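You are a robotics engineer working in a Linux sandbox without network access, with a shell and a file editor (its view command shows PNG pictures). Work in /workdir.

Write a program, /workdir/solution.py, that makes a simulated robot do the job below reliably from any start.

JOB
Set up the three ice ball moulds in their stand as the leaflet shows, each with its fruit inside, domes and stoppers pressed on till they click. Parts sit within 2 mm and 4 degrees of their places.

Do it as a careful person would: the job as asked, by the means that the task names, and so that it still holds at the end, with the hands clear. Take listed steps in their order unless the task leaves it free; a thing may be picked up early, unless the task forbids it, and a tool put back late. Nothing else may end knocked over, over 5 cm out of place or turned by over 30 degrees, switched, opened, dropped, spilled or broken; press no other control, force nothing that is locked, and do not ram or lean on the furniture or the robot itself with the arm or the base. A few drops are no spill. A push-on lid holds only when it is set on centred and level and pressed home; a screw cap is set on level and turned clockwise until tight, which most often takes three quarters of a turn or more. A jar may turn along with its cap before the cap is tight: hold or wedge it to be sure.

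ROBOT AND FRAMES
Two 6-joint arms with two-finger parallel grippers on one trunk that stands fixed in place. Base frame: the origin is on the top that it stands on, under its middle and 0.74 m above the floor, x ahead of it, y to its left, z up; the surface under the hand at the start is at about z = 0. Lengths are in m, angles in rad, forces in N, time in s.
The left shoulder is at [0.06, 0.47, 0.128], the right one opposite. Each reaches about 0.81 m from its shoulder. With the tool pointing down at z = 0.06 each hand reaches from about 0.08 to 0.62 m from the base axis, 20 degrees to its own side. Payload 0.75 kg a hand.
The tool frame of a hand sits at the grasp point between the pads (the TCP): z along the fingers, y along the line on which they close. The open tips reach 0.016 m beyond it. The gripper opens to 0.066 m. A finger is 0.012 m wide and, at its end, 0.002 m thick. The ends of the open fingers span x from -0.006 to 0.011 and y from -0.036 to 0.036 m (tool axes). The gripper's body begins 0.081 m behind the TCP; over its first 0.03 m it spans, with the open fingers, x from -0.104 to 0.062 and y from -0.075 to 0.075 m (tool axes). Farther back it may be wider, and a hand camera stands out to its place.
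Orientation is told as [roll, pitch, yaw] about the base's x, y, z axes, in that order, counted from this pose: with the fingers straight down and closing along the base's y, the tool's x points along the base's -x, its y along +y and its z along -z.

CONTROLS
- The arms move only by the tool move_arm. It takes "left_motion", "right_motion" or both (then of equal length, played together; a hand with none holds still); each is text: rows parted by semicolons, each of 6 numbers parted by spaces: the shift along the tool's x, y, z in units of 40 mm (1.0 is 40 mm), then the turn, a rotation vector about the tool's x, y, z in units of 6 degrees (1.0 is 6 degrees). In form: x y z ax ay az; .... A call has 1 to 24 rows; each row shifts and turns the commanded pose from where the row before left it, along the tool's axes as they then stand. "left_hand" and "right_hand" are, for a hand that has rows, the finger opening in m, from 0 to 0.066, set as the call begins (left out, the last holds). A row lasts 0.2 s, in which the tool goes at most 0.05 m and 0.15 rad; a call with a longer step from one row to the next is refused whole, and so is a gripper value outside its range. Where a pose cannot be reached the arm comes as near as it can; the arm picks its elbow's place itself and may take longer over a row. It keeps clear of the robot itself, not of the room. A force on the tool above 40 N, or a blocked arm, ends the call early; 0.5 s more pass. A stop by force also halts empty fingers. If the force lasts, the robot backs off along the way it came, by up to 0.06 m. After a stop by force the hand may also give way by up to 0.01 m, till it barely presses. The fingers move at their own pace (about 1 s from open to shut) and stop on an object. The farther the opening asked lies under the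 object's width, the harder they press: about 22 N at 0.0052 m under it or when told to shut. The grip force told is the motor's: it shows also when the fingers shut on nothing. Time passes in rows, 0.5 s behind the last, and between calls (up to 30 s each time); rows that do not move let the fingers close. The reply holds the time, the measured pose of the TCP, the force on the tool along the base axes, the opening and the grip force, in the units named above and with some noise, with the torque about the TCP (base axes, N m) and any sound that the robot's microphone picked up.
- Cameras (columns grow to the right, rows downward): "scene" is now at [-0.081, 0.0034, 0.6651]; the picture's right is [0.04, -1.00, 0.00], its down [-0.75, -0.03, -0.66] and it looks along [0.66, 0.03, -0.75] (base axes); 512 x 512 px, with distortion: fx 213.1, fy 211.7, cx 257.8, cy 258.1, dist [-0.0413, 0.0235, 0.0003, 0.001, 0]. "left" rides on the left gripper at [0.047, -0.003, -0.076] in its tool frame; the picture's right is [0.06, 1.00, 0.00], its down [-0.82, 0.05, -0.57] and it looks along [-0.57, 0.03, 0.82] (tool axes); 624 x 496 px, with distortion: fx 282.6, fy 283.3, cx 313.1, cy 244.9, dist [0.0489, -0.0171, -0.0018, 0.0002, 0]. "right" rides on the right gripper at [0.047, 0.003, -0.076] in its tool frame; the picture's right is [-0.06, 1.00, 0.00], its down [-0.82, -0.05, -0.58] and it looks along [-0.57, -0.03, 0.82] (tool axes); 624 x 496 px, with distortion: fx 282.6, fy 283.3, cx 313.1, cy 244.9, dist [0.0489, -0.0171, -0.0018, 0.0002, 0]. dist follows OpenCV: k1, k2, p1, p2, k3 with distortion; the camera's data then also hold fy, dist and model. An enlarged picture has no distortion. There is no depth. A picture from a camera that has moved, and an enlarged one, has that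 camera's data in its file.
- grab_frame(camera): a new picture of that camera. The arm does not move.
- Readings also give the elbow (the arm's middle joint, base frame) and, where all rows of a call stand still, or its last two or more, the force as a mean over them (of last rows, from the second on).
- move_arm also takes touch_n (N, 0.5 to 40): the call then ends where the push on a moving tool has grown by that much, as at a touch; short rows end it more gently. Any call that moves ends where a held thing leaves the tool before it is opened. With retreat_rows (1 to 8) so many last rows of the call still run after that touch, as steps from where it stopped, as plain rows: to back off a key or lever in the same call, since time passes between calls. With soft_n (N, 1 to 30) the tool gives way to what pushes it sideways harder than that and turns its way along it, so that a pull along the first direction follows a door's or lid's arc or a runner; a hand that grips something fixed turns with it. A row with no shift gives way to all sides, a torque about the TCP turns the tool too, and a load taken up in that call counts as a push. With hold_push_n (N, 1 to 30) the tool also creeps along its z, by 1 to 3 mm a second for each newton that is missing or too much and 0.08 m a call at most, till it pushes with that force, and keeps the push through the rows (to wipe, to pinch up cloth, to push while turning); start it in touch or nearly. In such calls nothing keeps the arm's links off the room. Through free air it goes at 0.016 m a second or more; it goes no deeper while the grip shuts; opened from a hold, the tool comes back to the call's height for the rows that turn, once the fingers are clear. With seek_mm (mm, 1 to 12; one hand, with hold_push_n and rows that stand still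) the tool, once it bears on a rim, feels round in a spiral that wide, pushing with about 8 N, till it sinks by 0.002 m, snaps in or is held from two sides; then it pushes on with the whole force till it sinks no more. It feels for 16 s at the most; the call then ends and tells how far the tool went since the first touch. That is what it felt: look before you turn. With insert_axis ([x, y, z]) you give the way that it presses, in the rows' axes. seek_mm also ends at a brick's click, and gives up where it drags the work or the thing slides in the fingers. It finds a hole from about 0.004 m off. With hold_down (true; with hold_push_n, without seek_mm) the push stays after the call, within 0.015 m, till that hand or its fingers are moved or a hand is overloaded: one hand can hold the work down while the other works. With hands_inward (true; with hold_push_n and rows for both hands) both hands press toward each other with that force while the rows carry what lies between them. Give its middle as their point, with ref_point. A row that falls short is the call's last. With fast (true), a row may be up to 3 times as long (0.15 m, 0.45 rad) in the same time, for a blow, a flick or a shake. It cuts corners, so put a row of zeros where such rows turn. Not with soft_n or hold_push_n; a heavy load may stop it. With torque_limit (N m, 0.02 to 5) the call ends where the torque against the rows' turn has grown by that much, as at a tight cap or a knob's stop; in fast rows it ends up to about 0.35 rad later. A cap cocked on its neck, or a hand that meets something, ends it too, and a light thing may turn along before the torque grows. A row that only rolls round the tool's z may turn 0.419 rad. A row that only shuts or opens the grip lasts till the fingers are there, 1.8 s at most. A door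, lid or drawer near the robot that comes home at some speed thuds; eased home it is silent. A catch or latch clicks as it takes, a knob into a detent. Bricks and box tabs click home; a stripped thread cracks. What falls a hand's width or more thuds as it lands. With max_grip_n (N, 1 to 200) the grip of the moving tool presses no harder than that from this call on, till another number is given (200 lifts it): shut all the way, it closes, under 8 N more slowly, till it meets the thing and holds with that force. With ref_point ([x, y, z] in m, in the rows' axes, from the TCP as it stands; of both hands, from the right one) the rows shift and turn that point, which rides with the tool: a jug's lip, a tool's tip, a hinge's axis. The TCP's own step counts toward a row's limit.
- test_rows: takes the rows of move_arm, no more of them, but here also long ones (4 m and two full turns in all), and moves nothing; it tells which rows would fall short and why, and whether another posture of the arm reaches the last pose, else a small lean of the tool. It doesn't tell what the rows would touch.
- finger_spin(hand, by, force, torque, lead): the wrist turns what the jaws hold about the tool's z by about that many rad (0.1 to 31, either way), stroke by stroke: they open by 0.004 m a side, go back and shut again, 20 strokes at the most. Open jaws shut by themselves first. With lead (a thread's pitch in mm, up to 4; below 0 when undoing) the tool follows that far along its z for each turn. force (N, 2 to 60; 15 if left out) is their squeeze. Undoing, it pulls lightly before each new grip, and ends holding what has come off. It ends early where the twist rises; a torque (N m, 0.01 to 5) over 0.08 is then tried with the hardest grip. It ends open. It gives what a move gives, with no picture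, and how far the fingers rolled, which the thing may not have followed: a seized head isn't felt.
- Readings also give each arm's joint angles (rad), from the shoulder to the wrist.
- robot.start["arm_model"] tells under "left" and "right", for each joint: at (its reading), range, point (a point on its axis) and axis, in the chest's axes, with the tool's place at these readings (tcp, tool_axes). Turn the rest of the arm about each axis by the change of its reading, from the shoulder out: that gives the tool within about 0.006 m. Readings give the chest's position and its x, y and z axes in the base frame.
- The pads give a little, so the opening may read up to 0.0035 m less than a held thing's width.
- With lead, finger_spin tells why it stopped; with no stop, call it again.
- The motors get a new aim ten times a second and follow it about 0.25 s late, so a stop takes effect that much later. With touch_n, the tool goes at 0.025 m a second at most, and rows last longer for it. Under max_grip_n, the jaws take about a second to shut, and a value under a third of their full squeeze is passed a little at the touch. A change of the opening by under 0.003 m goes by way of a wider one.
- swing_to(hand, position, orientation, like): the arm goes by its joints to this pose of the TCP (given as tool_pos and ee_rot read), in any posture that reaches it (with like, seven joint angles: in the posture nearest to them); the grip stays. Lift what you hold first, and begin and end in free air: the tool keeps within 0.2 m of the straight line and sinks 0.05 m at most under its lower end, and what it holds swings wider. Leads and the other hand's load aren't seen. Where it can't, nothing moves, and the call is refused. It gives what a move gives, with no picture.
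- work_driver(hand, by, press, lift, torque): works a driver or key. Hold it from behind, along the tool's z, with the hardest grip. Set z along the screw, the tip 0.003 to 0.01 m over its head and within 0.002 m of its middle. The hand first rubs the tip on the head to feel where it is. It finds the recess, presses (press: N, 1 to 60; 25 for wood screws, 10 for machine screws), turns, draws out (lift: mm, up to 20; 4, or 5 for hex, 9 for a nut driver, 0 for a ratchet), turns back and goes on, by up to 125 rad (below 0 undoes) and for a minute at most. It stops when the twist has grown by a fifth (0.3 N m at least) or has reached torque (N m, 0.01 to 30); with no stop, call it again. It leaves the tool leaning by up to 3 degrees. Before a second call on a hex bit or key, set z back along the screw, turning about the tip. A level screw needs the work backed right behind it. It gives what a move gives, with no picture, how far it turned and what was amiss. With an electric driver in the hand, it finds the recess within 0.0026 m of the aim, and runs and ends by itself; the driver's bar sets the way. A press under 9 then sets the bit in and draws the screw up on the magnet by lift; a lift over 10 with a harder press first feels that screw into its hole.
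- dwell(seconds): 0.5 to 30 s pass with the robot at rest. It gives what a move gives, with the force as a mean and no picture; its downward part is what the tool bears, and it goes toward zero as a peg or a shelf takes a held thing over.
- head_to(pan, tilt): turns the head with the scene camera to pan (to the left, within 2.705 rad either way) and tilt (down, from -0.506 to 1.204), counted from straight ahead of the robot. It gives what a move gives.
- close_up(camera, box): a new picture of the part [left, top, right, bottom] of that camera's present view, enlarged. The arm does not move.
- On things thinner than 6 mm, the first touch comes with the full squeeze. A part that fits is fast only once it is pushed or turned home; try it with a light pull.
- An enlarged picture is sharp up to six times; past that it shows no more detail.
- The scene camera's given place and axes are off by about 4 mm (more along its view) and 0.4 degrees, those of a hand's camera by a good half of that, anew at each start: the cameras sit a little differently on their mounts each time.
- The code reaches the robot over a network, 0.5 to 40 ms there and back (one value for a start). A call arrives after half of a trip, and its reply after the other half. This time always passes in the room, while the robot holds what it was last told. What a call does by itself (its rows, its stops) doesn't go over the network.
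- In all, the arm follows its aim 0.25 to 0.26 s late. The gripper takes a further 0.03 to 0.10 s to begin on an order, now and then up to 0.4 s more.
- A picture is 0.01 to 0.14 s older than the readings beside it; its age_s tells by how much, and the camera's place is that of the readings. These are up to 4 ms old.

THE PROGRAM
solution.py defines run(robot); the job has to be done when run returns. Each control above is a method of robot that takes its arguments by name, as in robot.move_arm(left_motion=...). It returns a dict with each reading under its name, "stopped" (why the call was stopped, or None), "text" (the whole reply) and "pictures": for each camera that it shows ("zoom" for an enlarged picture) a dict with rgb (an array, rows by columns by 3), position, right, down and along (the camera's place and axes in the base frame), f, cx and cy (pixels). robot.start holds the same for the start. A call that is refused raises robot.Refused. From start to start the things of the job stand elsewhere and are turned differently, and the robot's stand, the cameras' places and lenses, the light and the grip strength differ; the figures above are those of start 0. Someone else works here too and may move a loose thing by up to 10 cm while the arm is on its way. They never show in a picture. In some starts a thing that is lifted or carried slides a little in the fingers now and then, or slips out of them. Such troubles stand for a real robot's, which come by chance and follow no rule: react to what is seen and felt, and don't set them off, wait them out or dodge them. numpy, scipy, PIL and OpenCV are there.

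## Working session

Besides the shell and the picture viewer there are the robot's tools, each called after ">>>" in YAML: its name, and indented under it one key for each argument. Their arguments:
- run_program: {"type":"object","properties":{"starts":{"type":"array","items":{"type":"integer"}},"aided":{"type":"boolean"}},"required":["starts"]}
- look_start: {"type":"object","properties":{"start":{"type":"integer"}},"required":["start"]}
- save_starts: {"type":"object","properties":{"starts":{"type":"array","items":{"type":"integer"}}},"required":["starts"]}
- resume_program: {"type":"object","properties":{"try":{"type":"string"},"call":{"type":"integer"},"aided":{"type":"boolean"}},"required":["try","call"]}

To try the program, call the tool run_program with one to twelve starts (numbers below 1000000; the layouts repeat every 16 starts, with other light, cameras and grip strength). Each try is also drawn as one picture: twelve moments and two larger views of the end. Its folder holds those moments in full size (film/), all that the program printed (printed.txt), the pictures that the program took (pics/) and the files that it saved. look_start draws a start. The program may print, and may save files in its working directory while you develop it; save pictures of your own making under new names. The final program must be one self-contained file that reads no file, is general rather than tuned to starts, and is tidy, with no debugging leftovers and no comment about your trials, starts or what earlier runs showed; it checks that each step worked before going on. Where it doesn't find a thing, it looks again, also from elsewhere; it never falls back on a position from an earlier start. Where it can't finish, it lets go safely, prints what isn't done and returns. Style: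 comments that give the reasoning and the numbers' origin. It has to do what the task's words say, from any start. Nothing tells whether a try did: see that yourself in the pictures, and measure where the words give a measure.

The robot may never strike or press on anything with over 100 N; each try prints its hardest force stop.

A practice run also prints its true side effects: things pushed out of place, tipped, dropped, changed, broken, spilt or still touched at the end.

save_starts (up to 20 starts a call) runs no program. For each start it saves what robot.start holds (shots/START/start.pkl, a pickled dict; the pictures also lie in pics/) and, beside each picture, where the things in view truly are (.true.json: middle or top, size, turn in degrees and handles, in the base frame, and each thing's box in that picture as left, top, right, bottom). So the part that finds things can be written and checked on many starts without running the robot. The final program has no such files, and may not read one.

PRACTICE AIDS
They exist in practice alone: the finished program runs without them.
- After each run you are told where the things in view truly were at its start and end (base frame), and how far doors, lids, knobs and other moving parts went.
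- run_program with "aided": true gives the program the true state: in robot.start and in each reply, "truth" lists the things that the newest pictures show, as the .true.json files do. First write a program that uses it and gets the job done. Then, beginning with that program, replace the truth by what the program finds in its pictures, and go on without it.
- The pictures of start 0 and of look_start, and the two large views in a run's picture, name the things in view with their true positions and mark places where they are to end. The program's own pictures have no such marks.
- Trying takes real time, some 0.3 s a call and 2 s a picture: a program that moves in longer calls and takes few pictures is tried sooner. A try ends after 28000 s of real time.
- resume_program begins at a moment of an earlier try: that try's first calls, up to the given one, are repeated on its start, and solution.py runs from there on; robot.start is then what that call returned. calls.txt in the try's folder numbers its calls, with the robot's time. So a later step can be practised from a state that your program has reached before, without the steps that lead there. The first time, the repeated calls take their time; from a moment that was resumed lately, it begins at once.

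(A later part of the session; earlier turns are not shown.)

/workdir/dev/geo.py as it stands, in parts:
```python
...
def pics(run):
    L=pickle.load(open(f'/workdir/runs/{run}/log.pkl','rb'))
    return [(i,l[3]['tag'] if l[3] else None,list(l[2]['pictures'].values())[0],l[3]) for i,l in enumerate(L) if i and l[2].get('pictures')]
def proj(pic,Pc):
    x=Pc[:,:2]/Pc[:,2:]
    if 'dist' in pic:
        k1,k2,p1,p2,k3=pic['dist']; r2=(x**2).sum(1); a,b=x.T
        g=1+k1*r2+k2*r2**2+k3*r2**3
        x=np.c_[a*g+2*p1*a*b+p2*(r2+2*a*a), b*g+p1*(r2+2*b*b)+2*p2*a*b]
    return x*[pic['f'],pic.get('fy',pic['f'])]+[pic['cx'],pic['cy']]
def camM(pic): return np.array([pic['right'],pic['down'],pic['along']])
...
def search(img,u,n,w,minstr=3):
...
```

View /workdir/view/a.png

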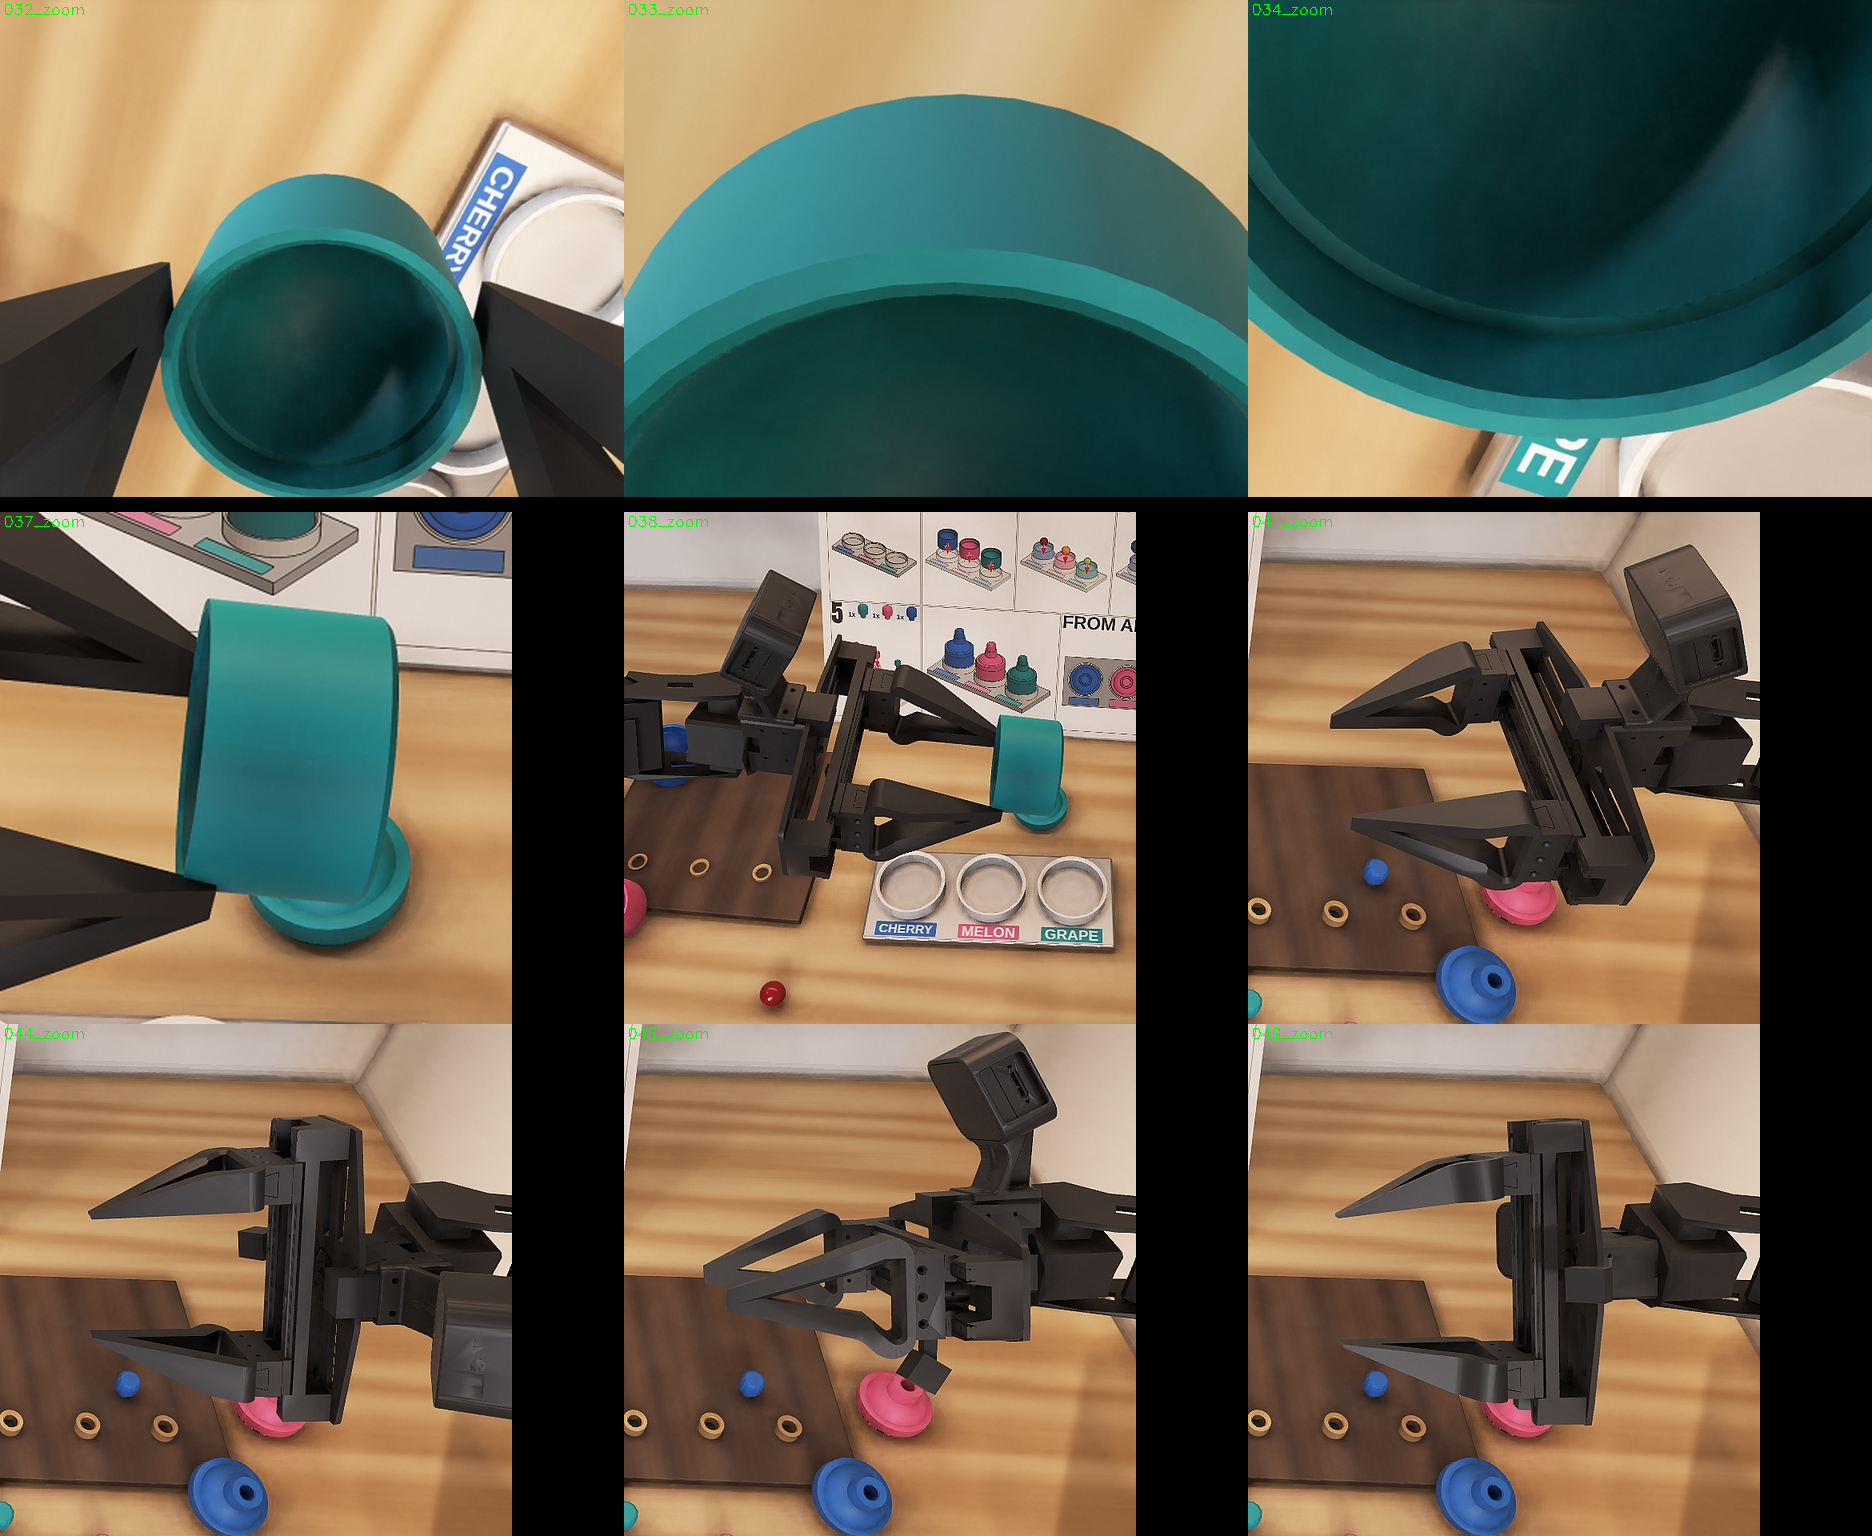

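```bash
cd /workdir/dev; cat > f1.py <<'E'
from geo import *
R0=np.diag([-1.,1,-1])
PP=[x for x in pics('008_start0') if x[1]=='fing']
ims=[]
for i,tag,p,x in PP[::2]:
    im=p['rgb'].astype(float); im=(255*(im/255)**.6).astype(np.uint8); ims.append(im); print(x['state']['left_gripper_width'])
    s=x['state']; R=Ro.from_euler('xyz',s['left_ee_rot']).as_matrix()@R0; print((R.T@(p['position']-s['left_tool_pos'])).round(4), (camM(p)@R).round(3).tolist())
im=np.hstack(ims)
for k in range(0,im.shape[1],624):
  for j in range(0,624,50): cv2.line(im,(k+j,486),(k+j,496),(255,0,0)); cv2.line(im,(k,j),(k+8,j),(255,0,0))
cv2.imwrite('../view/a.png',im[...,::-1])
E
python3 f1.py
```

```text
0.0663
[ 0.0479 -0.0027 -0.0743] [[0.06, 0.998, -0.001], [-0.817, 0.049, -0.575], [-0.574, 0.035, 0.818]]
0.03
[ 0.0478 -0.0026 -0.0744] [[0.059, 0.998, -0.0], [-0.817, 0.048, -0.575], [-0.574, 0.034, 0.818]]
0.0
[ 0.0478 -0.0026 -0.0746] [[0.059, 0.998, -0.001], [-0.817, 0.048, -0.575], [-0.574, 0.034, 0.818]]
```

View /workdir/view/a.png

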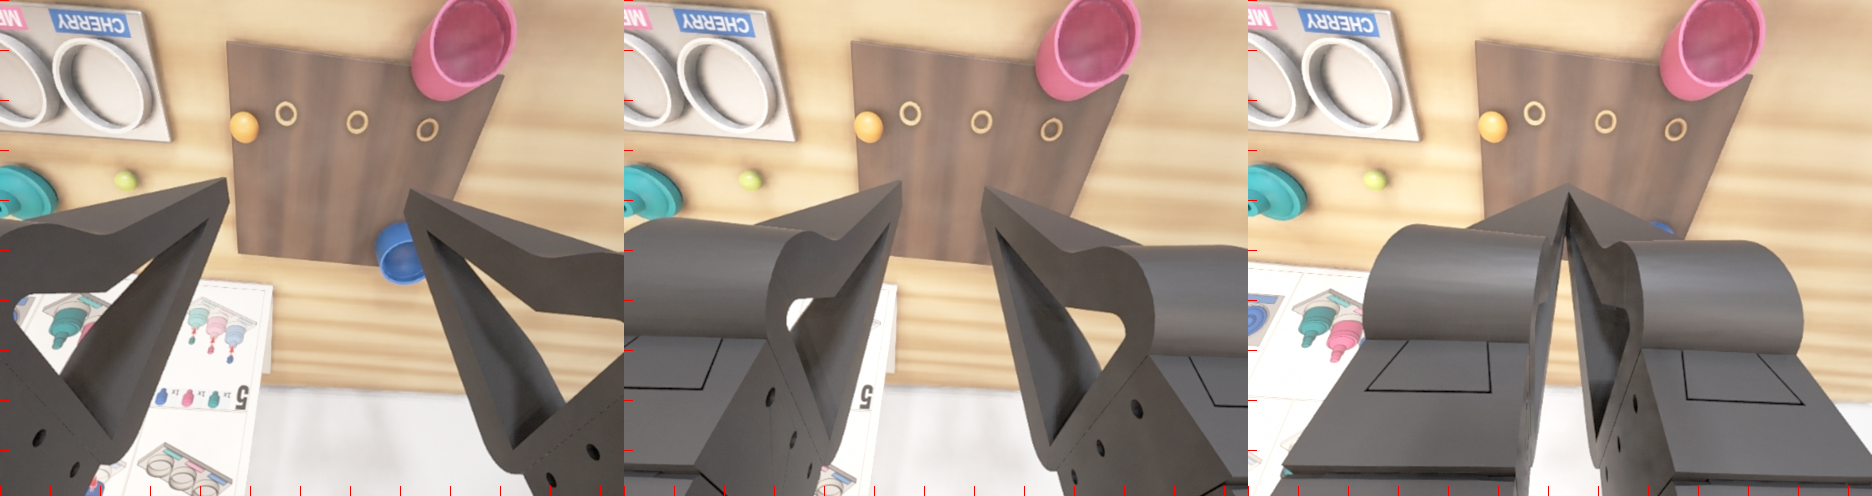

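```bash
cd /workdir/dev; cat > f2.py <<'E'
from geo import *
R0=np.diag([-1.,1,-1])
V=pickle.load(open('cal1.pkl','rb'))
for v in V[1:42:3]+V[43::4]:
    if v['tag']=='stand': continue
    h='right' if v['i']<53 else 'left'; s=v['x']['state']; p=v['pic']; R=Ro.from_euler('xyz',s[h+'_ee_rot']).as_matrix()@R0
    print(v['run'],h,(R.T@(p['position']-s[h+'_tool_pos'])*1e3).round(1),Ro.from_matrix(camM(p)@R).as_rotvec(degrees=True).round(2),p['age_s'])
for st in range(4):
    s=pickle.load(open(f'../shots/{st}/start.pkl','rb'))
    for h in('left','right'):
        p=s['pictures'][h]; R=Ro.from_euler('xyz',s[h+'_ee_rot']).as_matrix()@R0
        print(st,h,(R.T@(p['position']-s[h+'_tool_pos'])*1e3).round(1),Ro.from_matrix(camM(p)@R).as_rotvec(degrees=True).round(2),p['f'],p['fy'],p['cx'],p['cy'],p['dist'])
E
python3 f2.py
```

```text
005_start5 right [ 47.5   3.4 -76. ] [ 26.87  28.53 -90.23] 0.108
005_start5 right [ 47.3   3.2 -76.1] [ 26.94  28.45 -90.21] 0.119
005_start5 right [ 46.8   3.2 -75.9] [ 26.83  28.55 -90.18] 0.119
005_start5 right [ 47.    2.9 -75.9] [ 26.8   28.53 -90.13] 0.098
005_start5 right [ 46.9   3.6 -75.8] [ 26.85  28.62 -90.27] 0.112
005_start5 right [ 46.9   3.3 -75.9] [ 26.87  28.51 -90.18] 0.099
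005_start5 right [ 47.1   3.5 -76.2] [ 26.79  28.53 -90.23] 0.102
005_start5 left [ 46.7  -2.6 -74.8] [ 28.1   26.39 -83.65] 0.096
005_start5 left [ 46.7  -2.3 -74.5] [ 28.02  26.49 -83.62] 0.108
005_start5 left [ 46.4  -2.4 -75.3] [ 28.04  26.44 -83.64] 0.108
005_start5 left [ 47.2  -2.5 -74.8] [ 28.01  26.45 -83.66] 0.118
005_start5 left [ 46.8  -2.3 -74.8] [ 27.99  26.46 -83.63] 0.102
005_start5 left [ 46.9  -2.2 -74.8] [ 28.01  26.41 -83.65] 0.092
005_start5 left [ 46.8  -2.6 -74.9] [ 27.99  26.49 -83.67] 0.117
005_start6 right [ 46.4   3.  -75.8] [ 27.   28.6 -90.3] 0.018
005_start6 right [ 46.3   3.2 -76.4] [ 26.86  28.55 -90.32] 0.043
005_start6 right [ 45.9   2.6 -75.9] [ 26.88  28.61 -90.32] 0.051
005_start6 right [ 46.3   2.6 -75.8] [ 26.88  28.61 -90.18] 0.023
005_start6 right [ 46.3   3.1 -76.3] [ 26.93  28.63 -90.28] 0.023
005_start6 left [ 46.4  -3.4 -74.5] [ 28.12  26.49 -83.69] 0.032
005_start6 left [ 46.1  -3.2 -74.6] [ 28.16  26.46 -83.72] 0.043
005_start6 left [ 46.   -3.2 -74.8] [ 28.2   26.49 -83.7 ] 0.018
005_start6 left [ 47.   -2.7 -74.3] [ 28.05  26.55 -83.73] 0.026
005_start6 left [ 47.4  -2.  -74.7] [ 28.12  26.4  -83.69] 0.049
0 left [ 47.4  -2.5 -74.6] [ 27.98  26.43 -83.62] 282.6 283.3 313.1 244.9 [ 0.0489 -0.0171 -0.0018  0.0002  0.    ]
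0 right [ 47.5   2.1 -76.2] [ 26.94  28.55 -90.24] 282.6 283.3 313.1 244.9 [ 0.0489 -0.0171 -0.0018  0.0002  0.    ]
1 left [ 47.2  -3.4 -74.5] [ 28.13  26.37 -83.69] 282.6 283.3 313.1 244.9 [ 0.0489 -0.0171 -0.0018  0.0002  0.    ]
1 right [ 46.5   2.6 -76.4] [ 26.87  28.47 -90.23] 282.6 283.3 313.1 244.9 [ 0.0489 -0.0171 -0.0018  0.0002  0.    ]
2 left [ 46.7  -2.1 -74.9] [ 28.17  26.52 -83.65] 282.6 283.3 313.1 244.9 [ 0.0489 -0.0171 -0.0018  0.0002  0.    ]
2 right [ 47.3   2.9 -76.1] [ 26.98  28.67 -90.23] 282.6 283.3 313.1 244.9 [ 0.0489 -0.0171 -0.0018  0.0002  0.    ]
3 left [ 47.5  -3.4 -74.7] [ 28.11  26.46 -83.69] 282.6 283.3 313.1 244.9 [ 0.0489 -0.0171 -0.0018  0.0002  0.    ]
3 right [ 46.8   2.  -76. ] [ 26.87  28.48 -90.11] 282.6 283.3 313.1 244.9 [ 0.0489 -0.0171 -0.0018  0.0002  0.    ]
```

```bash
cd /workdir/dev; cat > f3.py <<'E'
from geo import *
R0=np.diag([-1.,1,-1])
MNT={'left':([46.9,-2.7,-74.7],[28.07,26.46,-83.66]),'right':([46.8,2.8,-76.1],[26.89,28.55,-90.23])}
def unproj(p,u):
    K=np.array([[p['f'],0,p['cx']],[0,p['fy'],p['cy']],[0,0,1]]); x=cv2.undistortPoints(np.array(u,float)[:,None],K,p['dist'])[:,0]; return np.c_[x,np.ones(len(x))]
V=[]
for i,tag,p,x in pics('008_start0'):
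    if tag=='fing':
        h='left' if len(V)%2==0 else 'right'; V.append((0,h,p,[66,30,0][len(V)//2]))
V=V[:4]
for st in range(1,56):
    s=pickle.load(open(f'../shots/{st}/start.pkl','rb'))
    for h in('left','right'): V.append((st,h,s['pictures'][h],66))
p=V[0][2]; C,rv=MNT['left']; M=Ro.from_rotvec(rv,degrees=True).as_matrix()
d=unproj(p,[(226,178),(229,202),(125,456),(55,219),(222,178)])@M
Q=np.array([C+d[k]*(yy-C[1])/d[k,1] for k,yy in enumerate([-33,-33,-33,-55,-34.5])]); print(Q.round(1))
# params: A(x,z) B(x,z) Cx(at z=-45) ; E(x,y at z=16) D(x,y at z=-30)
def model(a,w):
    A=np.array([a[0],0,a[1]]);B=np.array([a[2],0,a[3]]);Cc=np.array([a[4],0,-40]);E=np.array([a[5],a[6],16]);D=np.array([a[7],a[8],-15])
    P=[];T=[]
    for sg in(-1,1):
        for p0,p1,t in((A,B,np.linspace(.2,.8,8)),(B,Cc,np.linspace(.05,.9,25)),(E,D,np.linspace(.05,.9,25))):
            X=p0+(p1-p0)*t[:,None]+[0,w/2,0]; P.append(X*[1,sg,1]); T.append(np.tile((p1-p0)*[1,sg,1]/np.linalg.norm(p1-p0),(len(t),1)))
    return np.vstack(P),np.vstack(T)
tt=(-15-Q[4,2])/(Q[3,2]-Q[4,2]); D=Q[4]+(Q[3]-Q[4])*tt; tt=(-40-Q[1,2])/(Q[2,2]-Q[1,2])
a=np.array([Q[0,0],Q[0,2],Q[1,0],Q[1,2],Q[1,0]+(Q[2,0]-Q[1,0])*tt,Q[4,0],1.5,D[0],-D[1]-33]); print(a.round(1))
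keys=sorted({(v[0],v[1]) for v in V}); off={k:np.zeros(6) for k in keys}
def cam(h,y): C,rv=MNT[h]; return np.array(C)+y[:3],Ro.from_rotvec(y[3:],degrees=True).as_matrix()@Ro.from_rotvec(rv,degrees=True).as_matrix()
def meas(v,w):
    st,h,p,op=v; P,T=model(a,op); C,M=cam(h,off[st,h]); u=proj(p,(P-C)@M.T); d=proj(p,(P+.1*T-C)@M.T)-u; n=np.c_[-d[:,1],d[:,0]]; n/=np.linalg.norm(n,axis=1)[:,None]
    g=np.log(p['rgb'].astype(np.float32)+20)*80
    o,ok=search(g,u,n,w,30); ok&=(u[:,0]>8)&(u[:,0]<616); return np.nonzero(ok)[0],(u+n*o[:,None])[ok],n[ok]
def r1(v,D,a,y): I,q,n=D; C,M=cam(v[1],y); return ((proj(v[2],(model(a,v[3])[0][I]-C)@M.T)-q)*n).sum(1)
PR=np.array([.15,.15,.15,1.2,1.2,1.2])
for it,w in enumerate((14,14,10,6,4,3,2,2)):
    DD=[meas(v,w) for v in V]
    for k in keys:
        J=[j for j,v in enumerate(V) if v[:2]==k]
        off[k]=least_squares(lambda y:np.concatenate([r1(V[j],DD[j],a,y) for j in J]+[y*PR]),off[k],loss='cauchy',f_scale=w/4).x
    if it>=2:
        from scipy.sparse import lil_matrix
        def res(x): return np.concatenate([r1(v,D,x[:9],x[9+6*keys.index(v[:2]):][:6]) for v,D in zip(V,DD)]+[(x[9:].reshape(-1,6)*PR).ravel()])
        nr=sum(len(D[0]) for D in DD); Sp=lil_matrix((nr+6*len(keys),9+6*len(keys))); Sp[:nr,:9]=1; r=0
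        for v,D in zip(V,DD): k=9+6*keys.index(v[:2]); Sp[r:r+len(D[0]),k:k+6]=1; r+=len(D[0])
        for k in range(6*len(keys)): Sp[nr+k,9+k]=1
        s=least_squares(res,np.r_[a,np.concatenate([off[k] for k in keys])],jac_sparsity=Sp,loss='soft_l1',f_scale=.3,x_scale='jac',max_nfev=25); a=s.x[:9]
        for j,k in enumerate(keys): off[k]=s.x[9+6*j:][:6]
        print(a.round(2),np.median(abs(s.fun)))
for h in MNT:
    O=np.array([off[k] for k in keys if k[1]==h]); print(h,O.mean(0).round(2),O.std(0).round(2),abs(O).max(0).round(1))
print([ (k,off[k].round(1).tolist()) for k in keys if k[0] in(0,5,6)])
E
time python3 f3.py
```

```text
[[  3.9 -33.   27.4]
 [ -5.9 -33.   27.3]
 [-16.4 -33.  -53.7]
 [ 13.  -55.  -21.7]
 [  3.8 -34.5  27.4]]
[  3.9  27.4  -5.9  27.3 -14.6   3.8   1.5  11.8  19.2]
[ 12.17  17.93  -2.44  17.76 -11.95   7.63   3.18  15.58   9.5 ] 0.10472302363647223
[ 10.11  17.19  -2.29  17.31 -11.9    7.2    4.34  15.56  10.  ] 0.08321493142424996
[-46.35  18.04  -2.22  16.84 -11.75   7.44   3.46  15.67   9.57] 0.07524065953920903
[-79.29  18.63  -2.14  16.06 -11.56   6.93   6.    15.18  12.01] 0.06876987309361843
[-443.37   34.51   -2.01   16.79  -11.55    6.92    6.11   14.92   13.03] 0.06697798171580246
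[-3.08456e+03  1.26070e+02 -9.40000e-01  2.37600e+01 -1.16400e+01
  6.88000e+00  5.85000e+00  1.47700e+01  1.31800e+01] 0.06781714214674261
left [ 0.28  1.   -0.84  0.17  0.26  0.22] [3.8  3.12 4.73 0.99 1.39 1.02] [17.8 21.6 22.3  5.6  8.7  4.7]
right [ 0.1  -0.63  0.8   0.05 -0.37 -0.15] [2.36 1.93 5.04 0.79 0.65 1.08] [11.7  7.5 24.1  5.5  2.6  7.2]
[((0, 'left'), [0.7, -0.7, -4.5, -0.2, 0.5, 0.2]), ((0, 'right'), [0.4, 0.4, -1.0, -0.1, -0.5, -0.1]), ((5, 'left'), [5.0, -3.5, -9.9, 1.3, -3.8, 4.7]), ((5, 'right'), [0.2, -2.3, 1.6, 0.1, -0.0, -0.1]), ((6, 'left'), [2.3, 0.1, -2.3, -0.3, 0.1, -0.2]), ((6, 'right'), [1.0, -0.8, -0.3, -0.1, -0.5, 0.3])]
real	0m52.495s
user	1m7.484s
sys	0m0.758s
```

```bash
cd /workdir/dev; python3 - <<'E'
s=open('f3.py').read()
s=s.replace("a=np.array([Q[0,0],Q[0,2],Q[1,0],Q[1,2],Q[1,0]+(Q[2,0]-Q[1,0])*tt,Q[4,0],1.5,D[0],-D[1]-33])","a=np.array([7.5,16,-2.5,16,-11.7,7.4,3,15.5,9.8])")
s=s.replace("A=np.array([a[0],0,a[1]]);B=np.array([a[2],0,a[3]])","A=np.array([a[0],0,16]);B=np.array([a[2],0,16])")
s=s.replace("PR=np.array([.15,.15,.15,1.2,1.2,1.2])","PR=np.array([.1,.1,.1,2,2,2])")
s=s.replace("o,ok=search(g,u,n,w,30); ok&=","o,ok=search(g,u,n,w,30); q=u+n*o[:,None]; G=g.mean(2); smp=lambda z:map_coordinates(G,[z[:,1],z[:,0]],order=1,mode='nearest'); ok&=np.minimum(smp(q+2*n),smp(q-2*n))<np.log(100)*80; ok&=")
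s=s.replace("(14,14,10,6,4,3,2,2)","(20,14,10,6,4,3,2,2)").replace("if it>=2","if it>=3")
s+="""
for v,D in zip(V,DD):
    r=r1(v,D,a,off[v[:2]])
    if (abs(r)<.5).sum()<70: print(v[:2],v[3],(abs(r)<.5).sum(),off[v[:2]].round(1))
"""
open('f3.py','w').write(s)
E
time python3 f3.py
```

```text
[[  3.9 -33.   27.4]
 [ -5.9 -33.   27.3]
 [-16.4 -33.  -53.7]
 [ 13.  -55.  -21.7]
 [  3.8 -34.5  27.4]]
[  7.5  16.   -2.5  16.  -11.7   7.4   3.   15.5   9.8]
[-11.62  16.    -2.13  16.   -11.55   7.81   1.15  15.55   9.04] 0.08251938060650704
[105.91  16.    -2.47  16.   -11.89   8.19   2.69  15.94  10.53] 0.07043284676622963
[107.29  16.    -2.31  16.   -11.73   8.13   3.35  15.91  11.06] 0.06832132095215984
[110.7   16.    -2.09  16.   -11.52   7.9    4.59  15.65  12.4 ] 0.06783831531738649
[114.56  16.    -2.06  16.   -11.49   7.79   5.44  15.55  13.23] 0.06682750033228375
left [-0.25  0.57  1.31  0.03  0.2   0.13] [1.7  1.28 2.34 0.28 0.36 0.37] [3.9 4.2 6.7 0.8 1.1 1.9]
right [ 0.11 -0.88  2.16 -0.05 -0.35 -0.07] [1.47 0.89 2.38 0.25 0.24 0.15] [3.7 3.2 7.7 0.7 0.8 0.3]
[((0, 'left'), [1.1, -0.7, -3.2, -0.3, 0.4, 0.2]), ((0, 'right'), [0.7, 0.8, 0.1, -0.1, -0.3, -0.3]), ((5, 'left'), [-3.5, 0.2, 3.1, 0.8, 0.5, 0.2]), ((5, 'right'), [0.6, -2.4, 2.8, 0.1, -0.0, -0.1]), ((6, 'left'), [2.7, 0.1, -1.0, -0.3, 0.1, -0.2]), ((6, 'right'), [1.3, -0.8, 1.0, -0.2, -0.5, 0.3])]
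(0, 'left') 30 9 [ 1.1 -0.7 -3.2 -0.3  0.4  0.2]
(0, 'right') 30 24 [ 0.7  0.8  0.1 -0.1 -0.3 -0.3]
(43, 'right') 66 55 [-0.7  0.5 -1.6 -0.2 -0.8 -0.1]
(49, 'left') 66 68 [-3.1  0.5  3.   0.4  0.3 -0.1]
real	0m43.776s
user	0m55.047s
sys	0m0.798s
```

```bash
cd /workdir/dev; python3 - <<'E'
s=open('f3.py').read()
s=s.replace("A=np.array([a[0],0,16])","A=np.array([7.5,0,16])")
s=s.replace("keys=sorted(","""C0=np.array(MNT['left'][0])+[1,-.7,-3]
pl=[]
for (u,w) in (([(222,178),(55,219)],66),([(275,181),(141,225)],30)):
    d=unproj(p,u)@M; n=np.cross(d[0],d[1]); pl.append((n,n@(C0+[0,w/2,0])))
for z in(16,-15):
    print(z,np.linalg.solve([pl[0][0],pl[1][0],[0,0,1]],[pl[0][1],pl[1][1],z]).round(1))
    x=np.linalg.solve([pl[0][0],pl[1][0],[0,0,1]],[pl[0][1],pl[1][1],z])
    a[5 if z>0 else 7]=x[0]; a[6 if z>0 else 8]=-x[1]
keys=sorted(""")
s=s.replace("ok&=(u[:,0]>8)","ok&=(op>60)|(u[:,1]<215)|(np.arange(len(u))%58<33); ok&=(u[:,0]>8)")
s=s.replace("+[(x[9:].reshape(-1,6)*PR).ravel()])","+[(x[9:].reshape(-1,6)*PR).ravel()])").replace("max_nfev=25","max_nfev=60")
open('f3.py','w').write(s)
E
time python3 f3.py | tail -n +7
```

```text
16 [ 8.3  0.3 16. ]
-15 [ 12.7 -17.2 -15. ]
[  7.5   16.    -2.15  16.   -11.57   7.32   2.76  15.95   8.11] 0.09079708781564921
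[  7.5   16.    -1.82  16.   -11.24   8.03   1.54  15.91   9.01] 0.07649343503428171
[  7.5   16.    -1.76  16.   -11.18   8.12   1.49  15.93   9.11] 0.07427467184238422
[  7.5   16.    -1.74  16.   -11.17   8.1    1.62  15.97   9.04] 0.07331999917246537
[  7.5   16.    -1.73  16.   -11.15   8.11   1.65  15.98   9.05] 0.07340317373270994
left [-0.27  0.49 -0.85  0.04  0.15  0.15] [1.66 1.35 2.49 0.3  0.37 0.4 ] [3.8 4.4 5.6 0.8 1.3 2. ]
right [ 0.09 -0.75  0.02 -0.04 -0.28 -0.13] [1.45 0.95 2.52 0.26 0.23 0.16] [3.7 3.2 6.1 0.7 0.8 0.6]
[((0, 'left'), [1.0, -0.9, -5.6, -0.3, 0.3, 0.2]), ((0, 'right'), [0.6, 1.4, -2.2, -0.1, -0.0, -0.6]), ((5, 'left'), [-3.4, 0.0, 1.4, 0.8, 0.4, 0.3]), ((5, 'right'), [0.6, -2.2, 0.7, 0.1, 0.0, -0.2]), ((6, 'left'), [2.5, -0.0, -3.7, -0.4, 0.0, -0.1]), ((6, 'right'), [1.3, -0.7, -1.2, -0.1, -0.5, 0.2])]
(0, 'left') 30 0 [ 1.  -0.9 -5.6 -0.3  0.3  0.2]
(0, 'right') 30 32 [ 0.6  1.4 -2.2 -0.1 -0.  -0.6]
(33, 'left') 66 67 [-0.2 -0.5 -0.4  0.   0.1  0.5]
(43, 'right') 66 66 [-0.7  0.9 -3.9 -0.2 -0.6 -0.3]
(49, 'left') 66 62 [-3.1  0.4  1.1  0.4  0.3 -0. ]
real	1m43.592s
user	2m15.594s
sys	0m0.633s
```

```bash
cd /workdir/dev; cat > f4.py <<'E'
src=open('f3.py').read()
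exec(src[:src.index("for st in range(1,56)")].replace("V=V[:4]",""))
exec(src[src.index("def model("):src.index("tt=(-15")])
exec(src[src.index("def cam(h"):src.index("PR=np")])
off={(0,'left'):np.array([1,-.9,-5.6,-.3,.3,.2]),(0,'right'):np.array([.6,1.4,-2.2,-.1,0,-.6])}
a=np.array([7.5,16,-1.73,16,-11.15,8.11,1.65,13.5,15])
V=V[:4]
for w in(12,8,6,4,3,2,2):
    DD=[meas(v,w) for v in V]
    def res(x): return np.concatenate([r1(v,D,x[:9],x[9:15] if v[1]=='left' else x[15:]) for v,D in zip(V,DD)]+[x[12:15]*2,x[18:]*2,(x[:5]-[7.5,16,-1.73,16,-11.15])*5])
    s=least_squares(res,np.r_[a,off[0,'left'],off[0,'right']],loss='cauchy',f_scale=w/4); a=s.x[:9]; off[0,'left']=s.x[9:15]; off[0,'right']=s.x[15:]
print(s.x.round(2),np.median(abs(s.fun)))
ims=[]
for v in V:
    C,M=cam(v[1],off[v[:2]]); u=proj(v[2],(model(a,v[3])[0]-C)@M.T); im=cv2.resize((255*(v[2]['rgb']/255)**.6).astype(np.uint8),None,fx=2,fy=2)
    for x in u*2+.5: cv2.circle(im,tuple(np.round(x).astype(int)),1,(255,0,0),-1)
    ims.append(im[330:800,200:1050])
cv2.imwrite('../view/a.png',np.vstack([np.hstack(ims[:2]),np.hstack(ims[2:])])[...,::-1])
E
python3 f4.py
```

```text
[  7.5   16.    -1.75  16.   -11.13   8.23   0.84  14.4   14.4    1.19
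  -0.72  -5.57  -0.15   0.46   0.17   0.66   0.7   -2.19  -0.04  -0.37
  -0.34] 0.08910531066456213
```

View /workdir/view/a.png

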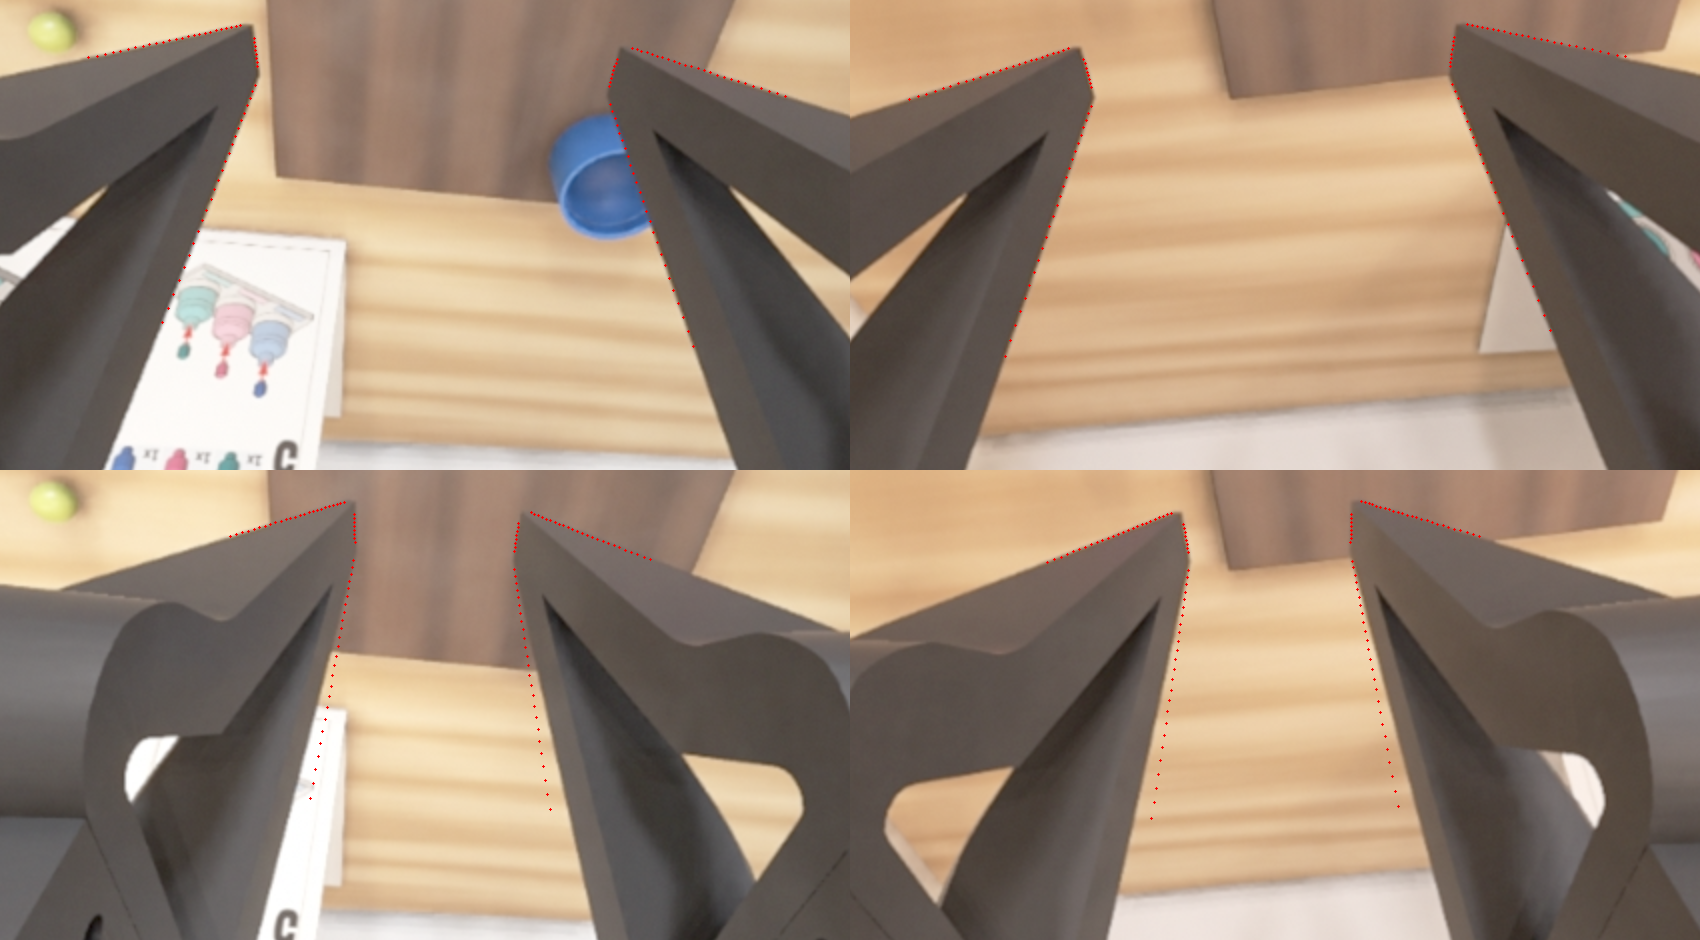

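```bash
cd /workdir/dev; sed -i 's/Cc=np.array(\[a\[4\],0,-40\])/Cc=np.array([a[4],a[1],-40])/' f3.py
sed -i 's/a=np.array(\[7.5,16,-1.73,16,-11.15,8.11,1.65,13.5,15\])/a=np.array([7.5,2.5,-1.73,16,-15,8.23,.84,14.4,14.4])/; s/(x\[:5\]-\[7.5,16,-1.73,16,-11.15\])\*5/(x[[0,2,3]]-[7.5,-1.75,16])*5/' f4.py; python3 f4.py
```

```text
[  7.5    5.69  -1.75  16.   -22.24   8.31   0.62  14.08  15.6    1.25
  -2.46  -5.56  -0.06  -0.38   0.06   0.83   1.99  -1.95   0.07   0.24
  -0.09] 0.05831266976316153
```

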